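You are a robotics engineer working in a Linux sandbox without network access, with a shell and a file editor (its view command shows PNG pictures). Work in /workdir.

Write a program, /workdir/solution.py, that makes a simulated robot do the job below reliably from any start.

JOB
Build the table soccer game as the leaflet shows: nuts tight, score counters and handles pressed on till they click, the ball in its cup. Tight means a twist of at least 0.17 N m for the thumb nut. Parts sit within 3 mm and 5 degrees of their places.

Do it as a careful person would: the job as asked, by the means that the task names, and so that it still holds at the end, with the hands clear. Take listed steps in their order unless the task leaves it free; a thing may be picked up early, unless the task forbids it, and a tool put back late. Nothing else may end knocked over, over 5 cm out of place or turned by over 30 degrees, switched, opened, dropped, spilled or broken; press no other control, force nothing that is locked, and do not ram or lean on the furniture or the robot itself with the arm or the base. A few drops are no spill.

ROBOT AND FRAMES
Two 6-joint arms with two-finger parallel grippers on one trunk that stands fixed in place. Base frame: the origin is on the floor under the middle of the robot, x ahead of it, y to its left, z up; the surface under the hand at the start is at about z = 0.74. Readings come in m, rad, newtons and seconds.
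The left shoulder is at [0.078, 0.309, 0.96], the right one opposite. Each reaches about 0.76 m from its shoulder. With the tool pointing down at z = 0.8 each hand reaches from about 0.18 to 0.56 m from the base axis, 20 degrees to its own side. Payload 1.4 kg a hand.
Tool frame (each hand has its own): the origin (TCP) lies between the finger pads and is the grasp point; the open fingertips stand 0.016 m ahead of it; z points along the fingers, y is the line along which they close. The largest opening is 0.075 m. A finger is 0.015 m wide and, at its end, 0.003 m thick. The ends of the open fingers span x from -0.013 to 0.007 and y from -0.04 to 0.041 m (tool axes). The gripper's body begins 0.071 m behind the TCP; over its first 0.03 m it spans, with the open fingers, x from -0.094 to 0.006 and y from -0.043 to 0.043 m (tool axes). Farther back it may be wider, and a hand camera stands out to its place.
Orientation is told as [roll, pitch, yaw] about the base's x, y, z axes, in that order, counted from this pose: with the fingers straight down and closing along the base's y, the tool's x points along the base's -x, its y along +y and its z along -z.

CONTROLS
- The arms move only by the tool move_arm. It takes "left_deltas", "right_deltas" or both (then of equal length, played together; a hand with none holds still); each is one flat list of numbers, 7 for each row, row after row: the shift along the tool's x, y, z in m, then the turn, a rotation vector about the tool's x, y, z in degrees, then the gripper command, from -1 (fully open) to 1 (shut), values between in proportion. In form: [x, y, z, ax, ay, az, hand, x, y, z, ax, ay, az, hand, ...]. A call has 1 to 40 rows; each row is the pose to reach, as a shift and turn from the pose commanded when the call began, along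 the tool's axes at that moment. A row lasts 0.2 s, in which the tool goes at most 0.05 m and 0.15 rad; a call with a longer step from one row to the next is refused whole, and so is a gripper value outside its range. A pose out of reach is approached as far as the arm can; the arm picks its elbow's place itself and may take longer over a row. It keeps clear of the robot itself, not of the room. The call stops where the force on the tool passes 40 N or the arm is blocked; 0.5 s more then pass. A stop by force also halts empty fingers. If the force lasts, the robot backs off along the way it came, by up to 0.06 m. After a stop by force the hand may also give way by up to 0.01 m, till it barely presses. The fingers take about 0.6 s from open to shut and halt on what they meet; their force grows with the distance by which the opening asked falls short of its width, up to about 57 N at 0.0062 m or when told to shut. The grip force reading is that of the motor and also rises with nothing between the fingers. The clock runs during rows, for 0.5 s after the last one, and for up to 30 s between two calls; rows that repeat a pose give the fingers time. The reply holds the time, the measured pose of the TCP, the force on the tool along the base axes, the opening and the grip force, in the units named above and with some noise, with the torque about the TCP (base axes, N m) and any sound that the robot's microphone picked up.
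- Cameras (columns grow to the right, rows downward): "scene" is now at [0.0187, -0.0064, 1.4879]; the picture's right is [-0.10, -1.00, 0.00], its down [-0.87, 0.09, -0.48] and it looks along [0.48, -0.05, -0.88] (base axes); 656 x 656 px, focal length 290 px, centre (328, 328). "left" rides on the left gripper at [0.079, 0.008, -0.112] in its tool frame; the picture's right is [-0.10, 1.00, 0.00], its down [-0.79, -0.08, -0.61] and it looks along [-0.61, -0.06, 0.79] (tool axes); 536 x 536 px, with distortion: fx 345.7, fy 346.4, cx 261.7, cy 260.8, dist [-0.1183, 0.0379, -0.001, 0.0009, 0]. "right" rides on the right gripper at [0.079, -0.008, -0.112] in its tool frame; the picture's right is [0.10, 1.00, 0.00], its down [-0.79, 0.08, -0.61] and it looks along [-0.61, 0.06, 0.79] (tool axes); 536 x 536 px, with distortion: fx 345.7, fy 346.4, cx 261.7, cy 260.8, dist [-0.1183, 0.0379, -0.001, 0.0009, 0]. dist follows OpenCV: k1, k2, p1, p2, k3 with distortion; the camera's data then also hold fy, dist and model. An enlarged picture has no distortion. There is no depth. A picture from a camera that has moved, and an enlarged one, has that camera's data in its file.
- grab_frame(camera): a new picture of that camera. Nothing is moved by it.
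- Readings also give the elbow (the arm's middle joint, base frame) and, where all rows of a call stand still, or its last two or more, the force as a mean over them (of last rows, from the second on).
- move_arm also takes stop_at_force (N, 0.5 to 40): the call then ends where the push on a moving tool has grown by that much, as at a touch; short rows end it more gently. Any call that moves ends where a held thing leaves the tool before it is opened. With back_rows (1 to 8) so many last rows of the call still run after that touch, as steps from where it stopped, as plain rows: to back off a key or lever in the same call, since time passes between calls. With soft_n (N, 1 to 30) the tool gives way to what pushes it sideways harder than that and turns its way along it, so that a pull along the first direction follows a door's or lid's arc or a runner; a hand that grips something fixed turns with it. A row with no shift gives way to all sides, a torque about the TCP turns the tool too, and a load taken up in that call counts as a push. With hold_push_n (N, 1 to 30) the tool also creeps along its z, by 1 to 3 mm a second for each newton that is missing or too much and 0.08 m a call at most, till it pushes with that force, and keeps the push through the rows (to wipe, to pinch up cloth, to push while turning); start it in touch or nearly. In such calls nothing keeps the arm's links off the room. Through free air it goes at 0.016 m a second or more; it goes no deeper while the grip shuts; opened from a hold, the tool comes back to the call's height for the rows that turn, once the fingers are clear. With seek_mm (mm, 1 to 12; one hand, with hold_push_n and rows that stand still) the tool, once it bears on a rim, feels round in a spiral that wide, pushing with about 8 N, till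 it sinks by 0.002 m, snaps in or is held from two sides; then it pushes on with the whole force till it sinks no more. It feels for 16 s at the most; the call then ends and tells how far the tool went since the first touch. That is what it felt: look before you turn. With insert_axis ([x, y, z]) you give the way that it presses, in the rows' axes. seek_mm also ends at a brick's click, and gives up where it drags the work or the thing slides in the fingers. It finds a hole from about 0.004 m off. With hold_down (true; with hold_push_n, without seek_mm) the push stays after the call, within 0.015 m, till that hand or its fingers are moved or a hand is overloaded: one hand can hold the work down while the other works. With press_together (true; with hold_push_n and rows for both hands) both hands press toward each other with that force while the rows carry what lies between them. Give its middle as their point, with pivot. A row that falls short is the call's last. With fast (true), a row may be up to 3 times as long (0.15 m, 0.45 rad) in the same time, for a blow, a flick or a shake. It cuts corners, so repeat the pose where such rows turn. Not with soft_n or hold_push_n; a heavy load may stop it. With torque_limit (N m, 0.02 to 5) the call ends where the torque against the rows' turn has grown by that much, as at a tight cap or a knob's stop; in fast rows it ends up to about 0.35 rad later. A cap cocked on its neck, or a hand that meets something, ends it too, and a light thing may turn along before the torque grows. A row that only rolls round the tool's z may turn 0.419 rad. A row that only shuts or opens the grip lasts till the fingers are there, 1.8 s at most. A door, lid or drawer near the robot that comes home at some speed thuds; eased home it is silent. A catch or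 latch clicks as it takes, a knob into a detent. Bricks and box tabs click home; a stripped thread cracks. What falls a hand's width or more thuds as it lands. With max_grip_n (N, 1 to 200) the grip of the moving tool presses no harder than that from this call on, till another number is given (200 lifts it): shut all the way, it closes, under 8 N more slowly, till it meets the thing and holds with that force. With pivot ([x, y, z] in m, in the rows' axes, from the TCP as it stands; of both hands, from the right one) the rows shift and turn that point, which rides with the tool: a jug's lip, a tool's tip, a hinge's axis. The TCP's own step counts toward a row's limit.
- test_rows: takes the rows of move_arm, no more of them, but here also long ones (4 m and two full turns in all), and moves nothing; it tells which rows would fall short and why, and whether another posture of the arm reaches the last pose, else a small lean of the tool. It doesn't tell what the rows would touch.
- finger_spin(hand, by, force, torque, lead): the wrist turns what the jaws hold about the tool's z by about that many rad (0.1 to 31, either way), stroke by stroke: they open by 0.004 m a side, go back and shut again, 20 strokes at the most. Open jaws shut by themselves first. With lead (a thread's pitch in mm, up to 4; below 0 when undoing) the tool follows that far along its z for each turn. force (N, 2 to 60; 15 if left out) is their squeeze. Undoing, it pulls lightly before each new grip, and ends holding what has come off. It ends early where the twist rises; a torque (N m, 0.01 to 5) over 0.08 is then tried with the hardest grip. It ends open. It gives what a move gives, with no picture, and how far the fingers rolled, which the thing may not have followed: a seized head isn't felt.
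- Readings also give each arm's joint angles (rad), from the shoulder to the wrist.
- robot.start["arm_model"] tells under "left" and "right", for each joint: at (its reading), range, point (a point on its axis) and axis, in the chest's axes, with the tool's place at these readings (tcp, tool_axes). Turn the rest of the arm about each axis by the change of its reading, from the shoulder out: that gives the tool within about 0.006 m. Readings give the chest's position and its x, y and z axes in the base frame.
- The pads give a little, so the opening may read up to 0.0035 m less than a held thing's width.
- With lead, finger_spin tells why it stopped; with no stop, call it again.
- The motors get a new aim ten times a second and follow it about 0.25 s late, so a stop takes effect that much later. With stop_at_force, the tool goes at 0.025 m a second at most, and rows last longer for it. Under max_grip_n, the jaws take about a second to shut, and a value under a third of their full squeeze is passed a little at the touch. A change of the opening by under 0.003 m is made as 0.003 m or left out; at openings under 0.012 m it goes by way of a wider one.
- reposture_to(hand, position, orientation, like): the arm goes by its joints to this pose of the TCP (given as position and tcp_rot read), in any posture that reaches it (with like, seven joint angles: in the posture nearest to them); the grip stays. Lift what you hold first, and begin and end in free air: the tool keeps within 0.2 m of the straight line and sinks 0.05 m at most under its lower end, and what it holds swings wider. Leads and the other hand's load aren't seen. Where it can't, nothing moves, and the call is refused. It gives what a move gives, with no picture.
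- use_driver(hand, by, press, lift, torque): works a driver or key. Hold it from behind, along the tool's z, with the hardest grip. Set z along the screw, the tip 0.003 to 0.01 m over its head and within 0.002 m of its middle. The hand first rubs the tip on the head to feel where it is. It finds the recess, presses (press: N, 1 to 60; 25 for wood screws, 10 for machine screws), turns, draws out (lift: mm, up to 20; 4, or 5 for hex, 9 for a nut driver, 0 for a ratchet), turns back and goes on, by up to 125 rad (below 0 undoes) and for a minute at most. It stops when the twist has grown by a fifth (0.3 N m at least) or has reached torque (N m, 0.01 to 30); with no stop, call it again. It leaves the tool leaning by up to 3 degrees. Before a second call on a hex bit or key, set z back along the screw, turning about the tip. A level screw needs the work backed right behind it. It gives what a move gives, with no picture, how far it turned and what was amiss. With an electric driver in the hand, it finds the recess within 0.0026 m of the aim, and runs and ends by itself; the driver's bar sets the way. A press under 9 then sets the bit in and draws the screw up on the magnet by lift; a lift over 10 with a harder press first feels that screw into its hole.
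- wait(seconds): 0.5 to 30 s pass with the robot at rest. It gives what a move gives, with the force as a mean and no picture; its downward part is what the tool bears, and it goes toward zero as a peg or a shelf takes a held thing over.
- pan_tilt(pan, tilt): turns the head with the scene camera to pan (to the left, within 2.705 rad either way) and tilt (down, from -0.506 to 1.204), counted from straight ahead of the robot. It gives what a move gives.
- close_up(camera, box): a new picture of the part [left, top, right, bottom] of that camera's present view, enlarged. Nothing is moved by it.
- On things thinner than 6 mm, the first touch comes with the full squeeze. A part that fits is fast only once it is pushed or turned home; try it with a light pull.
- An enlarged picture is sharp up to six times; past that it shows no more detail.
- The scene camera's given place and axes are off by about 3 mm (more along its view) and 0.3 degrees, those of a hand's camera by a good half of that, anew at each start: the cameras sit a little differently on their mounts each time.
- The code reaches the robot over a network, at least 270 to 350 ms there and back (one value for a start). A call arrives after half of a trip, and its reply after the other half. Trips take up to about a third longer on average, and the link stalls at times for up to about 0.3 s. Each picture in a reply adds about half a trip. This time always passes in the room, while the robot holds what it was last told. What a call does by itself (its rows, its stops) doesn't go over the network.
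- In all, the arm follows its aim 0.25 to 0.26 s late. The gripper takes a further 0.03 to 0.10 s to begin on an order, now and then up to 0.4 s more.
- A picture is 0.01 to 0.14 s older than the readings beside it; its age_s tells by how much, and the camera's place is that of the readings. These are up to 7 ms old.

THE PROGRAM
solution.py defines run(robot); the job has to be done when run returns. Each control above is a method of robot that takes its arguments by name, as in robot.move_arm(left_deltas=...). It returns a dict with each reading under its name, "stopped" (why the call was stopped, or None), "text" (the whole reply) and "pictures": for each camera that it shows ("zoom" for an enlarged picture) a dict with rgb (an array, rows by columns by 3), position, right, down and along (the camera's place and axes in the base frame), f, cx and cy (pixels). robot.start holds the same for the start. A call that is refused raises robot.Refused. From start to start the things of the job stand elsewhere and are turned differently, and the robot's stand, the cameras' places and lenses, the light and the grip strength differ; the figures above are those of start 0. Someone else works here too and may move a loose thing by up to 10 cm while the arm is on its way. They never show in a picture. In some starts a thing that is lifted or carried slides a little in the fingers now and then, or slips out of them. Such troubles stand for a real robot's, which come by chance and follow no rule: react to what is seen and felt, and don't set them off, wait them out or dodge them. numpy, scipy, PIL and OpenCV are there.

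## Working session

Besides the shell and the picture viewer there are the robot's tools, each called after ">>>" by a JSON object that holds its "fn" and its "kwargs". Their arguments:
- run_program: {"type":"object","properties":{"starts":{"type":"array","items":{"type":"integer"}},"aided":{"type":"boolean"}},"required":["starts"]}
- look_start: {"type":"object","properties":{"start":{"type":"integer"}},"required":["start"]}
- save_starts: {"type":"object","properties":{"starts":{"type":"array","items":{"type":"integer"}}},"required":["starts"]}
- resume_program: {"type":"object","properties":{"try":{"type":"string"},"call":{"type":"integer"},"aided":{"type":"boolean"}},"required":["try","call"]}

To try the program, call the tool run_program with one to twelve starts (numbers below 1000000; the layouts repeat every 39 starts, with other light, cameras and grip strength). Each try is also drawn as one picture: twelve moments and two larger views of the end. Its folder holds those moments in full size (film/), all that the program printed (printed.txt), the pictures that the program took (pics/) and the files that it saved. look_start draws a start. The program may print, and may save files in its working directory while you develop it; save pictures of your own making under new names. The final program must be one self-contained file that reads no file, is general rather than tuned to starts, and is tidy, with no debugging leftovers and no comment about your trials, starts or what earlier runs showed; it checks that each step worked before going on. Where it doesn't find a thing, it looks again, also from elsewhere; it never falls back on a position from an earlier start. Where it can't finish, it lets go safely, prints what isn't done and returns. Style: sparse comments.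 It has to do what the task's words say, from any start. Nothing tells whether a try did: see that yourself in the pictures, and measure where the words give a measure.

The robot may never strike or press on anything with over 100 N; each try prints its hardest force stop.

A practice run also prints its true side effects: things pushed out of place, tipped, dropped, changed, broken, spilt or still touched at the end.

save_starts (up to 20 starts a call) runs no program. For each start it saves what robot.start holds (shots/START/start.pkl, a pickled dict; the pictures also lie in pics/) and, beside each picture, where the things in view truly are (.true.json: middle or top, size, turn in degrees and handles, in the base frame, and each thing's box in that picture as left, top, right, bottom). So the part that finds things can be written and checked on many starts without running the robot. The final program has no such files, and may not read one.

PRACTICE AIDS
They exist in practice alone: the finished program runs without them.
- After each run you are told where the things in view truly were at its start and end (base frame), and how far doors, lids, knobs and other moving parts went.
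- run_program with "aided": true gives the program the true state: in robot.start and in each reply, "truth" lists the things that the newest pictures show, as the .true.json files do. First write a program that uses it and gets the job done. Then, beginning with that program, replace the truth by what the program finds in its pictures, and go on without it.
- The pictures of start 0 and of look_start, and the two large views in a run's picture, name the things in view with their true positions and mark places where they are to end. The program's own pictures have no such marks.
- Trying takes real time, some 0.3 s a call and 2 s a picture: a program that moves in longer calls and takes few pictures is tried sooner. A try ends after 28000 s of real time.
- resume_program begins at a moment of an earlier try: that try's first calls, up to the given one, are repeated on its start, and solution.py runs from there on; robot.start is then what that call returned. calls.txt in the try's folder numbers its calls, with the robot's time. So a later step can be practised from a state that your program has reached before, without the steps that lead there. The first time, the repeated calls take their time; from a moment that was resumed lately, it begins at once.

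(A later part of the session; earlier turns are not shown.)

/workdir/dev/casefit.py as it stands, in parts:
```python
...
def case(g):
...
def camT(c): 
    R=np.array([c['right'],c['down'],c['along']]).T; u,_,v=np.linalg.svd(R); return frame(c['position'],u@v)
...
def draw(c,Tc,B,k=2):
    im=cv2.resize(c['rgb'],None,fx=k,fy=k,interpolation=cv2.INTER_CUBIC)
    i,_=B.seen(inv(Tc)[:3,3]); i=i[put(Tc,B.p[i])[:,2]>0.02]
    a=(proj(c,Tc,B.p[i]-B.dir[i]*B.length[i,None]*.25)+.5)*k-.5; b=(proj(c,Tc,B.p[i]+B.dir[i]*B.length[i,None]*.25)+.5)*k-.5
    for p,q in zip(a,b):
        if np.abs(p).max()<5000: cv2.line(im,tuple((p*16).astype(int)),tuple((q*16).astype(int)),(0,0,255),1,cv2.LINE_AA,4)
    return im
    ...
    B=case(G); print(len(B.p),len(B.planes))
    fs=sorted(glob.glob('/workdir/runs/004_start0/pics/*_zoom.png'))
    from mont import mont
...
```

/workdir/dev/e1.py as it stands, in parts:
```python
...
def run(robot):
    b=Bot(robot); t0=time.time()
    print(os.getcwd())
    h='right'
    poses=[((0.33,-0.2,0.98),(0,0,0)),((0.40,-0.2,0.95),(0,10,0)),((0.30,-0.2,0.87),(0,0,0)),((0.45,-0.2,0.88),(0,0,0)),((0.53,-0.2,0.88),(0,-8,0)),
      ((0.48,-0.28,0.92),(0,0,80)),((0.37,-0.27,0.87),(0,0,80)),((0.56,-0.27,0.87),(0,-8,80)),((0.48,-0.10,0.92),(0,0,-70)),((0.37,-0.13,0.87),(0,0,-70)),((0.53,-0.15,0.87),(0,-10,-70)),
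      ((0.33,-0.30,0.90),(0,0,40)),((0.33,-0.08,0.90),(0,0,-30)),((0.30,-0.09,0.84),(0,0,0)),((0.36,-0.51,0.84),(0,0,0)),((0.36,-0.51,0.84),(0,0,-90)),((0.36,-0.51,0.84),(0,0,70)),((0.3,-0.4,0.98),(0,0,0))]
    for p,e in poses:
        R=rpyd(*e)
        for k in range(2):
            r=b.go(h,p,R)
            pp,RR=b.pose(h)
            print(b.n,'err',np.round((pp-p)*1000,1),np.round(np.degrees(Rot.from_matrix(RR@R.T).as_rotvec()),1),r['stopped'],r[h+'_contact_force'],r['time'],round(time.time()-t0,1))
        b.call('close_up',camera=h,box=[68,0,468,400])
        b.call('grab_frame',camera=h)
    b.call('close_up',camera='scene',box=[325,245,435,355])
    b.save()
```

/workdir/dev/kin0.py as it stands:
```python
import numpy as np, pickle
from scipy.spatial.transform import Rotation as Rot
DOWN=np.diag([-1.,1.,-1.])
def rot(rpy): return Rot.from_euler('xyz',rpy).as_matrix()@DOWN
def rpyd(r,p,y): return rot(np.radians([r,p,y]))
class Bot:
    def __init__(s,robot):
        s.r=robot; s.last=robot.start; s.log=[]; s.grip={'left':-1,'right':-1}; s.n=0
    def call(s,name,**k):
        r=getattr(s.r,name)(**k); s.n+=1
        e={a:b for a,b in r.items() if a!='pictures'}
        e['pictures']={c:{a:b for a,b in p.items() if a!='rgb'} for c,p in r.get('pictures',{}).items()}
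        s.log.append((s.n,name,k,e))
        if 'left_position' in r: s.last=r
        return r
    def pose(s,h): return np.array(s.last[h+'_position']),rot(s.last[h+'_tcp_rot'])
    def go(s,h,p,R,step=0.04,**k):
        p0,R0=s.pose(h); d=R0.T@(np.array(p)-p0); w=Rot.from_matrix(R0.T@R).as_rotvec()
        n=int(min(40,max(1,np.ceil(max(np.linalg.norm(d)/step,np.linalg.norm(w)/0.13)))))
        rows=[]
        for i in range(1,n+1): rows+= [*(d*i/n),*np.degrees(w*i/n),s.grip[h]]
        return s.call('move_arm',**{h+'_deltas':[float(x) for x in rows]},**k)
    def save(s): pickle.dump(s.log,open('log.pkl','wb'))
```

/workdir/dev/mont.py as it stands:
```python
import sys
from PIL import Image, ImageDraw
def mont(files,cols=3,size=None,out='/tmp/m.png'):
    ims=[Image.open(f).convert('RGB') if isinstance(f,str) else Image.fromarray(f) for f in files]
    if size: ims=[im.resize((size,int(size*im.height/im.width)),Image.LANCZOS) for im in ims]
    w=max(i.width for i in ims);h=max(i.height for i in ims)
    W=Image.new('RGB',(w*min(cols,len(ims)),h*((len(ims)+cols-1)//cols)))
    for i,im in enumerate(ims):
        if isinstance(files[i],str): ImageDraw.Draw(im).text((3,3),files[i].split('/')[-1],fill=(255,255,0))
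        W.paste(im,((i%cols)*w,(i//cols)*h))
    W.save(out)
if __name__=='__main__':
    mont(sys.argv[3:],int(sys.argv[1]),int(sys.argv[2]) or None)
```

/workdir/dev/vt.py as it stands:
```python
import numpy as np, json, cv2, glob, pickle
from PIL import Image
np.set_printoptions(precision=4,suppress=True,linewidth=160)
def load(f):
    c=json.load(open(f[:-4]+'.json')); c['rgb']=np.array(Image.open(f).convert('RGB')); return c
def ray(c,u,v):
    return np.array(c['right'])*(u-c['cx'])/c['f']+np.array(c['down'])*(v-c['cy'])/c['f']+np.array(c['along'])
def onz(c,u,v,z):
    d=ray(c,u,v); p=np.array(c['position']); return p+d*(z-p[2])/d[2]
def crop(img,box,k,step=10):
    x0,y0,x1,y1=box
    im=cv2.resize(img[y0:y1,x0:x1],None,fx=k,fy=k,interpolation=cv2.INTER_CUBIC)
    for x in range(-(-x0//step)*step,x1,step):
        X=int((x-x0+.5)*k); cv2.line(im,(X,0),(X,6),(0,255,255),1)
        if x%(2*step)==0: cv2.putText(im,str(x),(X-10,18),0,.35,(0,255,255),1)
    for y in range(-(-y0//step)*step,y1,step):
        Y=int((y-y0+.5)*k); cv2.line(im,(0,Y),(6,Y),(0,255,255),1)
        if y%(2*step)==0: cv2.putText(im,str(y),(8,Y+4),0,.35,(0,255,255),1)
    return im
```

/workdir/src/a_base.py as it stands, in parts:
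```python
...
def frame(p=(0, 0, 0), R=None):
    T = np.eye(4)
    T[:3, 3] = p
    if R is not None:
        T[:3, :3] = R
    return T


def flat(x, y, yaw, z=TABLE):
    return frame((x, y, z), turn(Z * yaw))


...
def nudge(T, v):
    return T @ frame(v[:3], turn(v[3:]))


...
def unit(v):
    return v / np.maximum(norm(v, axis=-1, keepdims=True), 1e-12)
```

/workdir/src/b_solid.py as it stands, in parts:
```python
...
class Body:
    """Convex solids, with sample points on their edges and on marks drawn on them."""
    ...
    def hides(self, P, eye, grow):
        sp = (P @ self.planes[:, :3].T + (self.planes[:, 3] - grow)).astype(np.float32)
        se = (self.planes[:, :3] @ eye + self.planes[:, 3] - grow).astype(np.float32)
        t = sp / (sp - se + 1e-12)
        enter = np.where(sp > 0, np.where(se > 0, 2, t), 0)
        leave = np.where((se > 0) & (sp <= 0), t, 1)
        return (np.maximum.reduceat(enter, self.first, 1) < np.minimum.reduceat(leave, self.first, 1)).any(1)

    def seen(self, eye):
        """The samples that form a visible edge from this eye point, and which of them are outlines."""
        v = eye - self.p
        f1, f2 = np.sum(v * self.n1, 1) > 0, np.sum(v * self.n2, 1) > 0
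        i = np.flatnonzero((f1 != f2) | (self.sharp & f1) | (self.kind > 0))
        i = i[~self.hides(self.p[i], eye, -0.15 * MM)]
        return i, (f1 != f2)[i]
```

View /tmp/m.png

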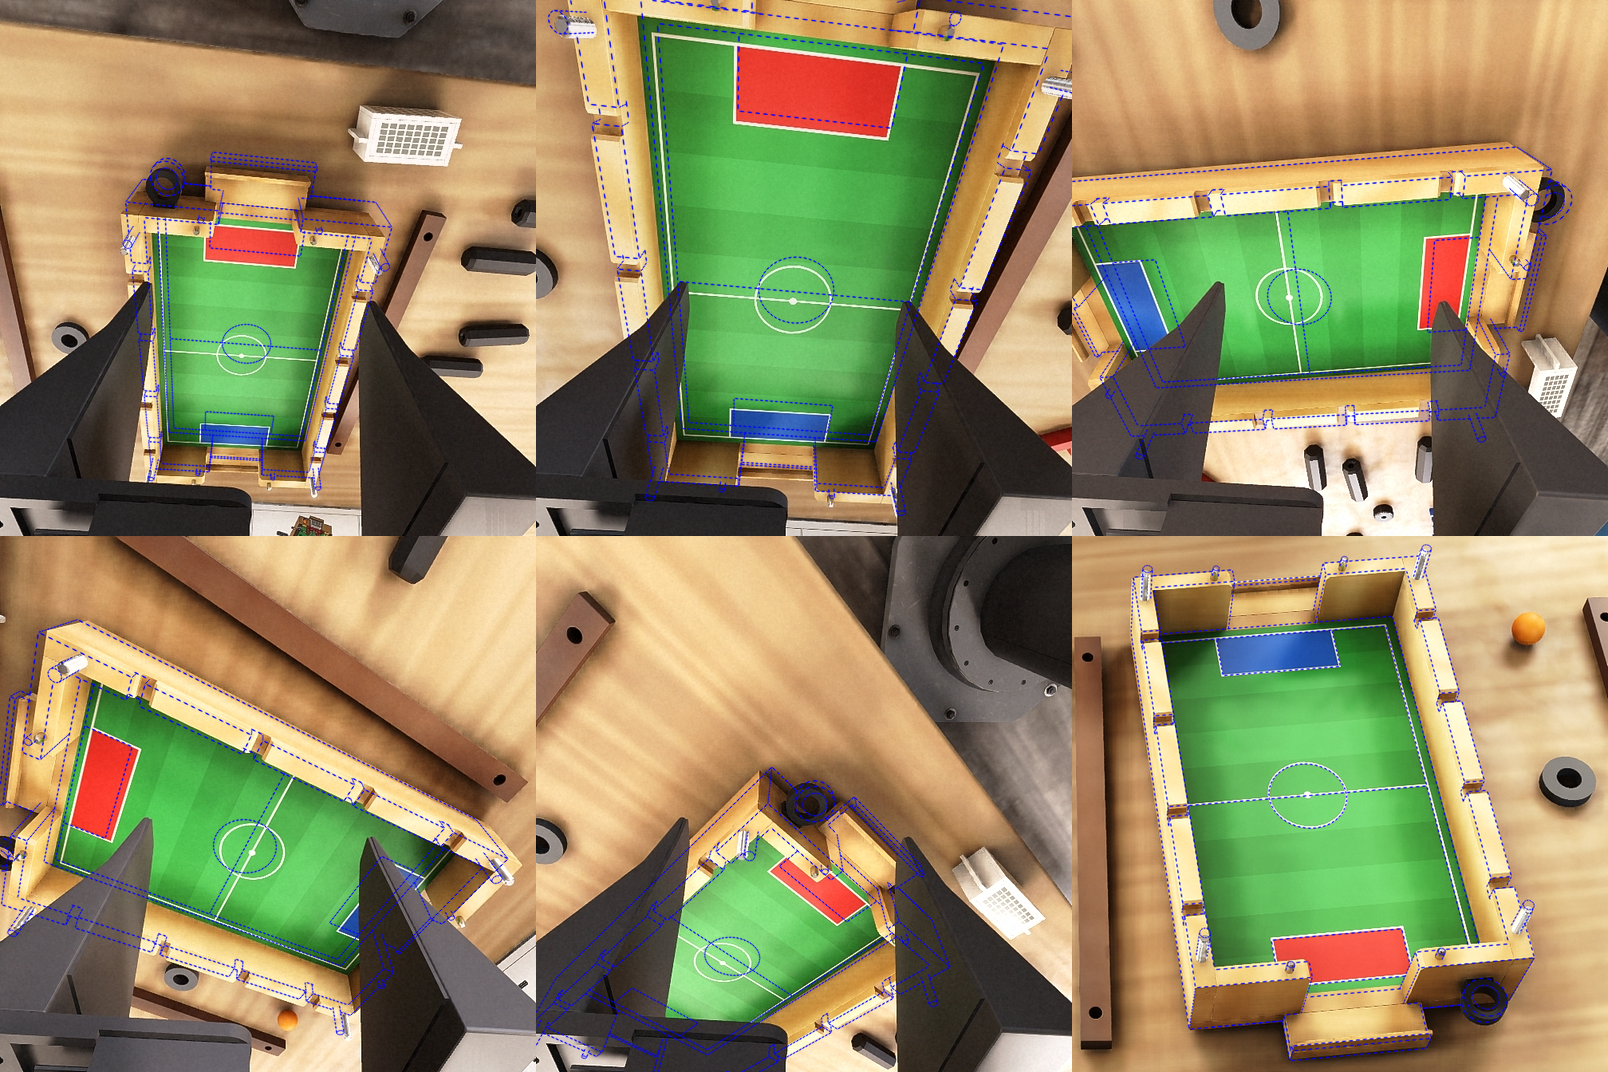

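```bash
cd /workdir; cat > src/d_fit.py <<'E'


# ---------------------------------------------------------------- fitting models to pictures

class View:
    """A picture without distortion, its camera's pose and what may hide things in it."""

    def __init__(self, picture, pose, screens=()):
        self.rgb = picture["rgb"]
        self.image = cv2.GaussianBlur(self.rgb.astype(np.float32), (0, 0), 0.7)
        self.f = picture["f"]
        self.centre = np.array([picture["cx"], picture["cy"]]) - 0.5
        self.size = np.array(self.rgb.shape[1::-1])
        self.pose = pose
        self.screens = list(screens)

    def pixels(self, P):
        q = put(inv(self.pose), P)
        return q[..., :2] / np.maximum(q[..., 2:], 1e-3) * self.f + self.centre

    def rays(self, uv):
        d = (np.asarray(uv, float) - self.centre) / self.f
        return np.concatenate([d, np.ones_like(d[..., :1])], -1) @ self.pose[:3, :3].T

    def on_level(self, uv, z):
        d, eye = self.rays(uv), self.pose[:3, 3]
        return eye + d * ((z - eye[2]) / np.minimum(d[..., 2:], -1e-3))

    def shows(self, P, others=(), border=3):
        uv = self.pixels(P)
        ok = np.all((uv > border) & (uv < self.size - 1 - border), 1)
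        for body, T, grow in [*self.screens, *others]:
            Ti = inv(T)
            if ok.any():
                ok[ok] = ~body.hides(put(Ti, P[ok]), put(Ti, self.pose[:3, 3]), grow)
        return ok

    def sample(self, uv, image=None):
        uv = np.asarray(uv, np.float32)
        grid = uv.reshape(len(uv), -1, 2)
        out = cv2.remap(self.image if image is None else image, grid, None, cv2.INTER_LINEAR,
                        borderMode=cv2.BORDER_REPLICATE)
        return out.reshape(uv.shape[:-1] + (-1,))


def edge_samples(view, body, T, others):
    """Visible edge samples: index, pixel, outward normal, outline flag, pixels per step of the body."""
    i, rim = body.seen(put(inv(T), view.pose[:3, 3]))
    ok = view.shows(put(T, body.p[i]), others)
    i, rim = i[ok], rim[ok]
    C = inv(view.pose) @ T
    q, d = put(C, body.p[i]), body.dir[i] @ C[:3, :3].T
    along = d[:, :2] - q[:, :2] / q[:, 2:] * d[:, 2:]
    n = unit(along)[:, ::-1] * [1, -1]
    g = np.c_[n, -np.sum(n * q[:, :2], 1) / q[:, 2]] * (view.f / q[:, 2:]) @ C[:3, :3]
    side = np.where(np.sum(g * (body.n1[i] + body.n2[i]), 1) < 0, -1, 1)[:, None]
    n, g = n * side, g * side
    span = norm(along, axis=1) * body.length[i] * view.f / q[:, 2]
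    uv = q[:, :2] / q[:, 2:] * view.f + view.centre
    return i, uv, n, rim, np.c_[g, np.cross(body.p[i], g)], np.minimum(span / 6, 1)


def edge_candidates(view, uv, n, stripe, rim, reach, tint):
    """The likeliest edge places along each normal, and their strengths from 0 to 1."""
    s = np.arange(-reach - 4, reach + 5)
    grid = uv[:, None, None] + s[:, None, None] * n[:, None, None] + \
        np.array([-1.5, 0, 1.5])[:, None] * (n[:, ::-1] * [1, -1])[:, None, None]
    patch = view.sample(grid)
    line = patch.mean(2)
    across = norm(patch[:, 4:-4, 2] - patch[:, 4:-4, 0], axis=-1) / 1.5
    strength = norm(line[:, 5:-3] - line[:, 3:-5], axis=-1)
    if stripe.any():
        pale = line[stripe].min(2)
        strength[stripe] = 1.5 * (2 * pale[:, 4:-4] - pale[:, 7:-1] - pale[:, 1:-7]
                                  - np.abs(pale[:, 7:-1] - pale[:, 1:-7]) * 0.7)
    mid, before, after = strength[:, 1:-1], strength[:, :-2], strength[:, 2:]
    place = s[5:-5] + np.clip(0.5 * (before - after) / np.minimum(before + after - 2 * mid, -1e-3), -0.5, 0.5)
    net = np.maximum(mid - across[:, 1:-1] - 5, 0) * ((mid >= before) & (mid > after))
    power = net / (net + 25)
    if tint is not None:
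        own = tint(line)
        inner, outer = own[:, 3:-7], own[:, 7:-3]
        power *= np.where(rim[:, None], inner * (1 - 0.7 * outer), 0.5 * np.maximum(inner, outer))
    best = np.argsort(-power, 1)[:, :5]
    return np.take_along_axis(place, best, 1), np.take_along_axis(power, best, 1)


class Fit:
    def __init__(self, pose, score=0.0, count=0.0, spread=None):
        self.pose, self.score, self.count = pose, score, count
        self.spread = np.eye(6) if spread is None else spread

    def doubt(self, point=(0, 0, 0)):
        """How far this point of the body may be off."""
        J = np.c_[np.eye(3), np.cross(np.eye(3), point).T]
        return np.sqrt(np.trace(J @ self.spread @ J.T))


def loose(mm, degrees):
    """A covariance of shifts and turns about a body's own axes."""
    return np.diag(np.r_[np.ones(3) * mm * MM, rad(np.ones(3) * degrees)] ** 2 + 1e-12)


def fit(views, body, T0, spread, others=(), tint=None, rounds=3):
    """The pose near T0 at which the body's edges best meet those in the pictures."""
    root = np.linalg.cholesky(spread + 1e-14 * np.eye(6))
    rng = np.random.default_rng(1)
    z = np.zeros(6)
    for k in range(rounds):
        T, found = nudge(T0, root @ z), []
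        for view in views:
            i, uv, n, rim, J, weight = edge_samples(view, body, T, others)
            if len(i) < 6:
                continue
            J = J @ root
            reach = int(np.clip(2.5 * np.percentile(norm(J, axis=1), 80) + 3, 6, 48)) if k == 0 else 7
            weight = weight * np.where(body.kind[i] == 2, 2, 1)
            found.append((J, weight, *edge_candidates(view, uv, n, body.kind[i] == 2, rim, reach, tint)))
        if not found:
            return Fit(T0, spread=spread)
        J, weight, place, power = (np.concatenate(a) for a in zip(*found))
        place = place + (J @ z)[:, None]

        def match(zs, blur):
            d = place - (zs @ J.T)[..., None]
            return power * np.exp(-0.5 * (d / blur) ** 2), d

        def merit(zs, blur):
            return match(zs, blur)[0].max(-1) @ weight - 0.5 * np.sum(zs ** 2, -1)

        def settle(z, blurs):
            for blur in blurs:
                like, d = match(z, blur)
                like = like / (like.sum(1, keepdims=True) + 0.15) * (weight * 0.5 / blur ** 2)[:, None]
                H = J.T @ (J * like.sum(1)[:, None]) + np.eye(6)
                z = z + np.linalg.solve(H, J.T @ np.sum(like * d, 1) - z)
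            return z, H

        if k == 0:
            wide = np.clip(np.median(norm(J, axis=1)) / 3, 1.5, 5)
            zs = np.r_[[z], rng.normal(size=(250, 6)) * 1.1]
            zs = np.r_[[z], zs[np.argsort(-merit(zs, wide))[:5]]]
            zs = np.array([settle(s, np.geomspace(wide, 1, 9))[0] for s in zs])
            z = zs[np.argmax(merit(zs, 1.2))]
        z, H = settle(z, (1.5, 1.0, 0.8, 0.7, 0.7))
    hit = np.minimum(match(z, 1.2)[0].max(1) / 0.4, 1)
    return Fit(nudge(T0, root @ z), hit @ weight / weight.sum(), hit @ weight, root @ np.linalg.inv(H) @ root.T)
E
cat > dev/casefit2.py <<'E'
from casefit import *
exec(open('/workdir/src/d_fit.py').read())
import time
from mont import mont
fs=sorted(glob.glob('/workdir/runs/004_start0/pics/*_zoom.png'))
def fingers(w):
    S=[]
    for s in (1,-1):
        def ring(z,x0,x1,t): return [(x0,s*w/2,z),(x1,s*w/2,z),(x1,s*(w/2+t),z),(x0,s*(w/2+t),z)]
        S.append([ring(16,-6,0,3),ring(-71,-70,6,38)])
    S.append(box(-94,6,-60,60,-140,-66))
    return Body(S,step=8)
F=fingers(75)
log=pickle.load(open('/workdir/runs/004_start0/log.pkl','rb'))
rd=[log[i-1][3] for i,l in enumerate(log) if l[1]=='close_up']
def toolT(e,h): return frame(e[h+'_position'],Rotation.from_euler('xyz',e[h+'_tcp_rot']).as_matrix()@DOWN)
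views=[];rds=[]
for k in list(range(14))+[18]:
    c=load(fs[k]); 
    views.append(View(c,camT(c),[(F,toolT(rd[k],'right'),0.003)] if k<18 else [])); views[-1].c=c; rds.append(rd[k])
T0=flat(.509,-.195,0)
g=dict(G); B=case(g)
Ts=[]
for v in views:
    t=time.time(); r=fit([v],B,T0,loose(6,1.5),rounds=4); Ts.append(r.pose)
    d=gap(T0,r.pose); print(np.round(d[:3]*1000,1),np.round(np.degrees(d[3:]),2),round(r.score,2),round(r.count),round(r.doubt()*1000,2),round(time.time()-t,2))
keys=[k for k in g if k!='W']
for it in range(6):
    B=case(g); dP=[]
    for k in keys:
        for e in (0.01,-0.01,0.003):
            g2=dict(g); g2[k]+=e; B2=case(g2)
            if len(B2.p)==len(B.p): break
        dP.append((B2.p-B.p)/e if len(B2.p)==len(B.p) else 0*B.p)
    dP=np.array(dP); n=len(keys); H=np.eye(n+6*len(views))*1e-3; H[:n,:n]=np.eye(n)*0.5; b=np.zeros(len(H)); rms=[]
    for j,v in enumerate(views):
        i,uv,nr,rim,J,w=edge_samples(v,B,Ts[j],())
        pl,pw=edge_candidates(v,uv,nr,B.kind[i]==2,rim,7,None)
        blur=[2.5,2,1.5,1.2,1,1][it]; like=pw*np.exp(-.5*(pl/blur)**2); like/=like.sum(1,keepdims=True)+.15; like*=w[:,None]
        A=np.zeros((len(i),len(H))); A[:,:n]=np.einsum('kid,id->ik',dP[:,i],J[:,:3]); A[:,n+6*j:n+6*j+6]=J
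        H+=A.T@(A*like.sum(1)[:,None]); b+=A.T@(like*pl).sum(1); rms.append(np.sqrt((like*pl**2).sum()/like.sum()))
    x=np.linalg.solve(H,b)
    for k,d in zip(keys,x): g[k]+=d
    Ts=[nudge(T,x[n+6*j:n+6*j+6]) for j,T in enumerate(Ts)]
    print(np.round(np.mean(rms),2))
print({k:round(float(v),2) for k,v in g.items()})
B=case(g)
for T in Ts: d=gap(T0,T); print(np.round(d[:3]*1000,1),np.round(np.degrees(d[3:]),2))
pickle.dump((g,[inv(v.pose)@T for v,T in zip(views,Ts)],rds),open('/tmp/cf.pkl','wb'))
ims=[]
for j in (3,6,9,11):
    v=views[j]; ims.append(draw(v.c,inv(v.pose)@Ts[j],B,2)[:800])
mont(ims,2,900)
E
cd dev; python3 casefit2.py
```

```text
[ 8.3 -4.4  8.4] [-1.17 -1.53 -0.19] 0.84 770 0.23 0.19
[ 4.  -3.7  5. ] [-1.24 -1.31  0.16] 0.84 806 0.14 0.14
[ 5.   1.3 10.9] [-1.12 -1.59  0.11] 0.84 358 0.33 0.09
[ 4.6 -1.9  4.7] [-1.13 -1.36 -0.14] 0.83 833 0.09 0.12
[ 6.5 -1.3  3.9] [-1.22 -1.65 -0.42] 0.86 720 0.11 0.1
[ 7.4 -4.2  4.5] [-1.37 -2.08 -0.23] 0.84 742 0.13 0.12
[6.  0.2 8.7] [-1.05 -2.08 -0.03] 0.76 475 0.2 0.1
[ 5.2 -1.7  1.8] [-1.22 -1.71 -0.28] 0.83 698 0.12 0.11
[5.6 2.2 6.6] [-0.97 -1.69  0.11] 0.78 755 0.13 0.13
[5.2 3.  9.9] [-0.7  -1.7   0.13] 0.73 492 0.2 0.11
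[ 6.3 -1.3  4.6] [-1.36 -2.04 -0.12] 0.81 668 0.11 0.11
[ 7.3 -4.9  5.4] [-1.14 -1.77 -0.3 ] 0.83 403 0.41 0.09
[ 4.1  5.6 11.7] [-0.28 -1.57  0.12] 0.76 353 0.33 0.09
[3.6 7.1 2.3] [-1.24  1.62  0.34] 0.8 165 0.86 0.06
[-0.7  0.4  1.8] [-0.37  0.04  0.2 ] 0.75 1206 0.25 0.2
1.67
1.1
0.7
0.56
0.47
0.45
{'L': 149.69, 'W': 95.0, 'Li': 137.76, 'Wi': 83.04, 'H': 53.84, 'hf': 9.86, 'a': 131.77, 'b': 76.62, 'r': 24.4, 'bx': 99.73, 'by': 39.43, 's1': 33.9, 's2': 99.84, 'sw': 3.79, 'sz': 46.94, 'sx': 131.5, 'sy': 89.1, 'sr': 2.45, 'sh': 77.17, 'px': 143.75, 'py': 41.99, 'pr': 2.03, 'ph': 62.01, 'm': 31.05, 'lx': 173.71, 'ly': 40.06, 'lt': 173.74, 'lh': 17.46, 'cx': -163.76, 'cy': -68.09, 'cr': 12.76, 'ci': 7.85, 'c0': 27.97, 'c1': 35.71, 'H2': 54.25}
[ 8.3 -4.4  6.7] [-1.21 -1.52 -0.16]
[ 3.6 -3.7  3.8] [-1.4  -1.29  0.15]
[5.6 1.3 8.6] [-1.09 -1.71  0.1 ]
[ 4.2 -1.9  3.5] [-1.31 -1.44 -0.19]
[ 6.3 -1.3  2.7] [-1.41 -1.89 -0.47]
[ 7.3 -4.3  3.5] [-1.68 -1.97 -0.23]
[5.4 0.1 7.4] [-1.4  -1.9   0.02]
[ 5.4 -1.9  0.9] [-1.66 -1.64 -0.24]
[5.3 2.5 6. ] [-0.52 -1.8   0.12]
[4.9 2.7 7.8] [-0.58 -1.7   0.14]
[ 6.2 -1.1  3.7] [-0.91 -1.94 -0.17]
[ 6.2 -5.3  4.7] [-1.64 -1.51 -0.2 ]
[5.2 4.8 8.6] [-0.47 -1.7   0.12]
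[3.4 7.4 8.2] [-0.33 -1.34  0.12]
[-1.3  0.7  1.1] [0.02 0.1  0.22]
```

View /tmp/m.png

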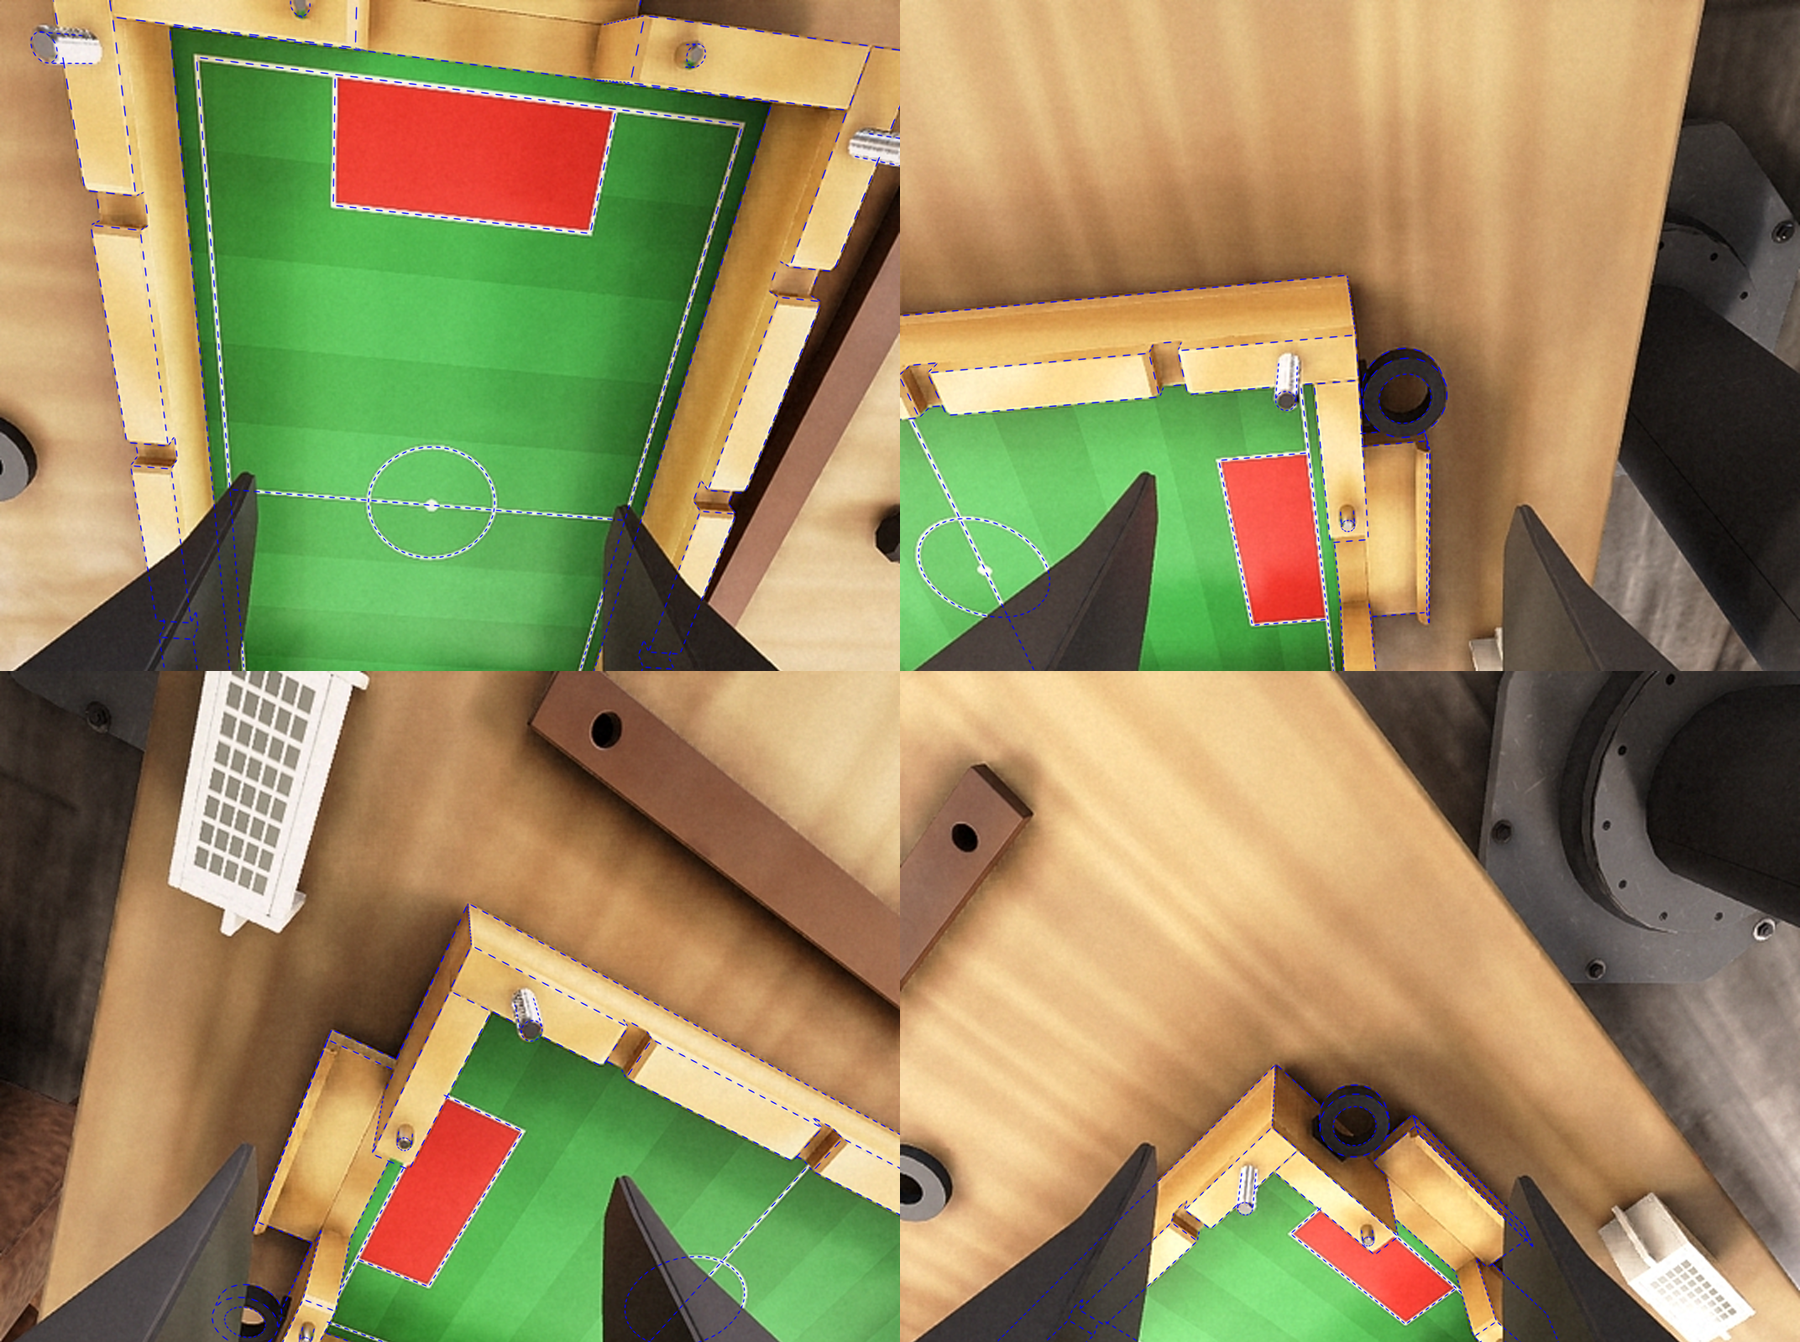

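```bash
cd /workdir; cat >> dev/kin0.py <<'E'
def zoom_at(b,h,P,rad,tag):
    if h=='scene':
        c=b.r.start['pictures']['scene']; pc=np.array(c['position']); Rc=np.array([c['right'],c['down'],c['along']]).T
    else:
        c=b.r.start['pictures'][h]; p0=np.array(b.r.start[h+'_position']); R0=rot(b.r.start[h+'_tcp_rot'])
        p,R=b.pose(h); pc=p+R@R0.T@(c['position']-p0); Rc=R@R0.T@np.array([c['right'],c['down'],c['along']]).T
    q=Rc.T@(np.array(P)-pc); x=q[:2]/q[2]; r2=x@x
    if h!='scene': x=x*(1-.1183*r2+.0379*r2*r2)
    u=x*c['f']+[c['cx'],c['cy']]; r=rad/q[2]*c['f']; n=c['rgb'].shape[0]
    u=np.clip(u,r,n-r)
    o=b.call('close_up',camera=h,box=[float(v) for v in (u[0]-r,u[1]-r,u[0]+r,u[1]+r)])
    keep(b,o,tag); return o
def keep(b,o,tag):
    pickle.dump((list(o['pictures'].values())[0],b.log[-1][3],{k:v for k,v in b.last.items() if k!='pictures'}),open(f'p_{tag}.pkl','wb'))
E
cat > dev/e2.py <<'E'
def run(robot):
    b=Bot(robot)
    def view(h,P,yaw,pitch,rad,tag,up=0.085,back=0.0):
        R=rpyd(0,0,yaw)@Rot.from_rotvec([0,np.radians(pitch),0]).as_matrix()
        p=np.array(P)+[0,0,up]+R[:,0]*np.array([1,1,0])*back
        p0,_=b.pose(h)
        b.go(h,p,R); b.go(h,p,R)
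        o=zoom_at(b,h,np.array(P)+[0.004,0,0.004],rad,tag)
        print(tag,[ (t['name'],t['centre'],t['size'],t['yaw'],t['tilt']) for t in o.get('truth',[]) if 'count' in t['name']][:2])
    h='left'
    b.go('right',(0.3,-0.35,0.98),rpyd(0,0,0))
    b.go(h,(0.35,0.17,0.95),rpyd(0,0,0))
    for i,(yaw,pitch,back) in enumerate(((0,0,0),(0,-10,-0.06),(-90,0,0),(-140,0,0.01),(70,0,0.01))): view(h,(0.355,0.17,0.75),yaw,pitch,0.06,f'counter{i}',back=back)
    view(h,(0.299,0.194,0.746),0,0,0.025,'nut0',0.05,-0.05)
    view(h,(0.299,0.194,0.746),0,0,0.025,'nut1',0.04,0.02)
    view(h,(0.347,0.053,0.75),0,0,0.045,'handle0',0.06,-0.03)
    view(h,(0.347,0.053,0.75),-90,0,0.045,'handle1',0.05,0.02)
    view(h,(0.39,0.025,0.75),-90,0,0.045,'handle2',0.05,0.02)
    b.go(h,(0.4,0.2,0.9),rpyd(0,0,0))
    for i,(yaw,pitch,back) in enumerate(((0,0,0),(0,-15,-0.07),(-90,0,0),(80,0,0.0))):
        view(h,(0.517,0.356,0.78),yaw,pitch*-1,0.15,f'rack{i}',0.12,back)
        zoom_at(b,h,(0.517,0.334,0.78),0.06,f'rod{i}')
    b.go(h,(0.40,0.2,0.92),rpyd(0,0,-90))
    zoom_at(b,'scene',(0.40,0.2,1.0),0.17,'grip0')
    for i,g in enumerate((-1,-0.3,0.4,1)):
        b.grip[h]=g; p,R=b.pose(h); b.go(h,p,R); b.go(h,p,R)
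        o=b.call('close_up',camera=h,box=[0,0,536,536]); keep(b,o,f'fing{i}'); print(b.last[h+'_grip_width'],o['pictures']['zoom']['f'],o['pictures']['zoom']['rgb'].shape)
    b.go(h,(0.45,0.1,1.0),rpyd(0,0,0)@Rot.from_rotvec([np.radians(70),0,0]).as_matrix()); zoom_at(b,'scene',b.pose(h)[0]+[0,0.08,0.02],0.17,'grip1')
    h='right'
    view(h,(0.376,-0.514,0.76),-100,0,0.05,'goal0',0.06,0.05)
    view(h,(0.376,-0.514,0.76),-18,0,0.05,'goal1',0.07,-0.06)
    view(h,(0.376,-0.514,0.76),70,0,0.05,'goal2',0.06,0.04)
    view(h,(0.373,-0.41,0.752),0,0,0.025,'rail0',0.05,-0.04)
    b.go(h,(0.36,-0.3,0.9),rpyd(0,0,0))
    view(h,(0.35,-0.22,0.76),70,0,0.08,'ledge0',0.11,0.0)
    view(h,(0.35,-0.22,0.76),0,0,0.08,'ledge1',0.11,0.02)
    view(h,(0.378,-0.284,0.81),60,0,0.03,'stud0',0.05,0.02)
    view(h,(0.365,-0.237,0.80),0,0,0.02,'pin0',0.05,0.02)
    o=b.call('close_up',camera=h,box=[0,0,536,300]); print(o['pictures']['zoom']['rgb'].shape,o['pictures']['zoom']['f'])
    b.save()
E
cat dev/kin0.py dev/e2.py > solution.py
```

```text
(no output)
```

>>> {"fn": "run_program", "kwargs": {"starts": [0], "aided": true}}

```text
start 0: the program ran to its end; ended at 120 s after 91 calls; force stops 0; side effects: none; picture: runs/005_start0/film.png
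truly, at the start (base frame, m): soccer game case middle [0.509, -0.195, 0.781], turned -90.0 degrees; red defense rod middle [0.52, 0.379, 0.776], turned -87.0 degrees; blue attack rod middle [0.514, 0.289, 0.776], turned -95.0 degrees; red attack rod middle [0.524, 0.424, 0.776], turned -95.0 degrees; blue defense rod middle [0.517, 0.334, 0.776], turned -87.0 degrees; goal middle [0.298, -0.094, 0.76], turned 92.0 degrees; side rail middle [0.505, -0.058, 0.746], turned -95.0 degrees; goal middle [0.376, -0.514, 0.76], turned 162.0 degrees; side rail middle [0.504, -0.417, 0.746], turned -93.0 degrees; rod handle middle [0.347, 0.053, 0.75], turned 179.0 degrees; thumb nut middle [0.551, 0.213, 0.746], turned 43.0 degrees; rod handle middle [0.39, 0.025, 0.75], turned 0.0 degrees; thumb nut middle [0.473, 0.196, 0.746], turned -85.0 degrees; rod handle middle [0.468, 0.054, 0.75], turned -172.0 degrees; thumb nut middle [0.299, 0.194, 0.746], turned 44.0 degrees; rod handle middle [0.51, 0.025, 0.75], turned 0.0 degrees
truly, at the end (base frame, m): soccer game case middle [0.509, -0.195, 0.781], turned -90.0 degrees; red defense rod middle [0.52, 0.379, 0.776], turned -87.0 degrees; blue attack rod middle [0.514, 0.289, 0.776], turned -95.0 degrees; red attack rod middle [0.524, 0.424, 0.776], turned -95.0 degrees; blue defense rod middle [0.517, 0.334, 0.776], turned -87.0 degrees; goal middle [0.298, -0.094, 0.76], turned 92.0 degrees; side rail middle [0.505, -0.058, 0.746], turned -95.0 degrees; goal middle [0.376, -0.514, 0.76], turned 162.0 degrees; side rail middle [0.504, -0.417, 0.746], turned -93.0 degrees; rod handle middle [0.347, 0.053, 0.75], turned 179.0 degrees; thumb nut middle [0.551, 0.213, 0.746], turned 43.0 degrees; rod handle middle [0.39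, 0.025, 0.75], turned 0.0 degrees; thumb nut middle [0.473, 0.196, 0.746], turned -85.0 degrees; rod handle middle [0.468, 0.054, 0.75], turned -172.0 degrees; thumb nut middle [0.299, 0.194, 0.746], turned 44.0 degrees; rod handle middle [0.51, 0.025, 0.75], turned 0.0 degrees
counter0 []
counter1 []
counter2 []
counter3 []
counter4 []
nut0 []
nut1 []
handle0 []
handle1 []
handle2 []
rack0 []
rack1 []
rack2 []
rack3 []
0.0749 313.2 (536, 536, 3)
0.049 313.2 (536, 536, 3)
0.023 313.2 (536, 536, 3)
0.0 313.2 (536, 536, 3)
goal0 []
goal1 []
goal2 []
rail0 []
ledge0 []
ledge1 []
stud0 []
pin0 []
(536, 536, 3) 314.7
```

```bash
cd /workdir; cat > dev/pm.py <<'E'
import sys,pickle,cv2,numpy as np
sys.path.insert(0,'/workdir/dev')
from mont import mont
d=sys.argv[1]; ims=[]
for t in sys.argv[4:]:
    im=pickle.load(open(f'{d}/p_{t}.pkl','rb'))[0]['rgb'].copy(); cv2.putText(im,t,(4,16),0,.6,(255,255,0),1); ims.append(im)
mont(ims,int(sys.argv[2]),int(sys.argv[3]))
E
d=$(ls -d runs/* | tail -1); echo $d; python3 dev/pm.py $d 4 480 counter{0,1,2,3} nut0 nut1 handle{0,1,2} goal{0,1,2}; cp /tmp/m.png /tmp/m2.png; python3 dev/pm.py $d 4 480 rack{1,2} rod{1,2} rail0 ledge{0,1} stud0 pin0 grip{0,1} fing2
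```

```text
runs/005_start0
```

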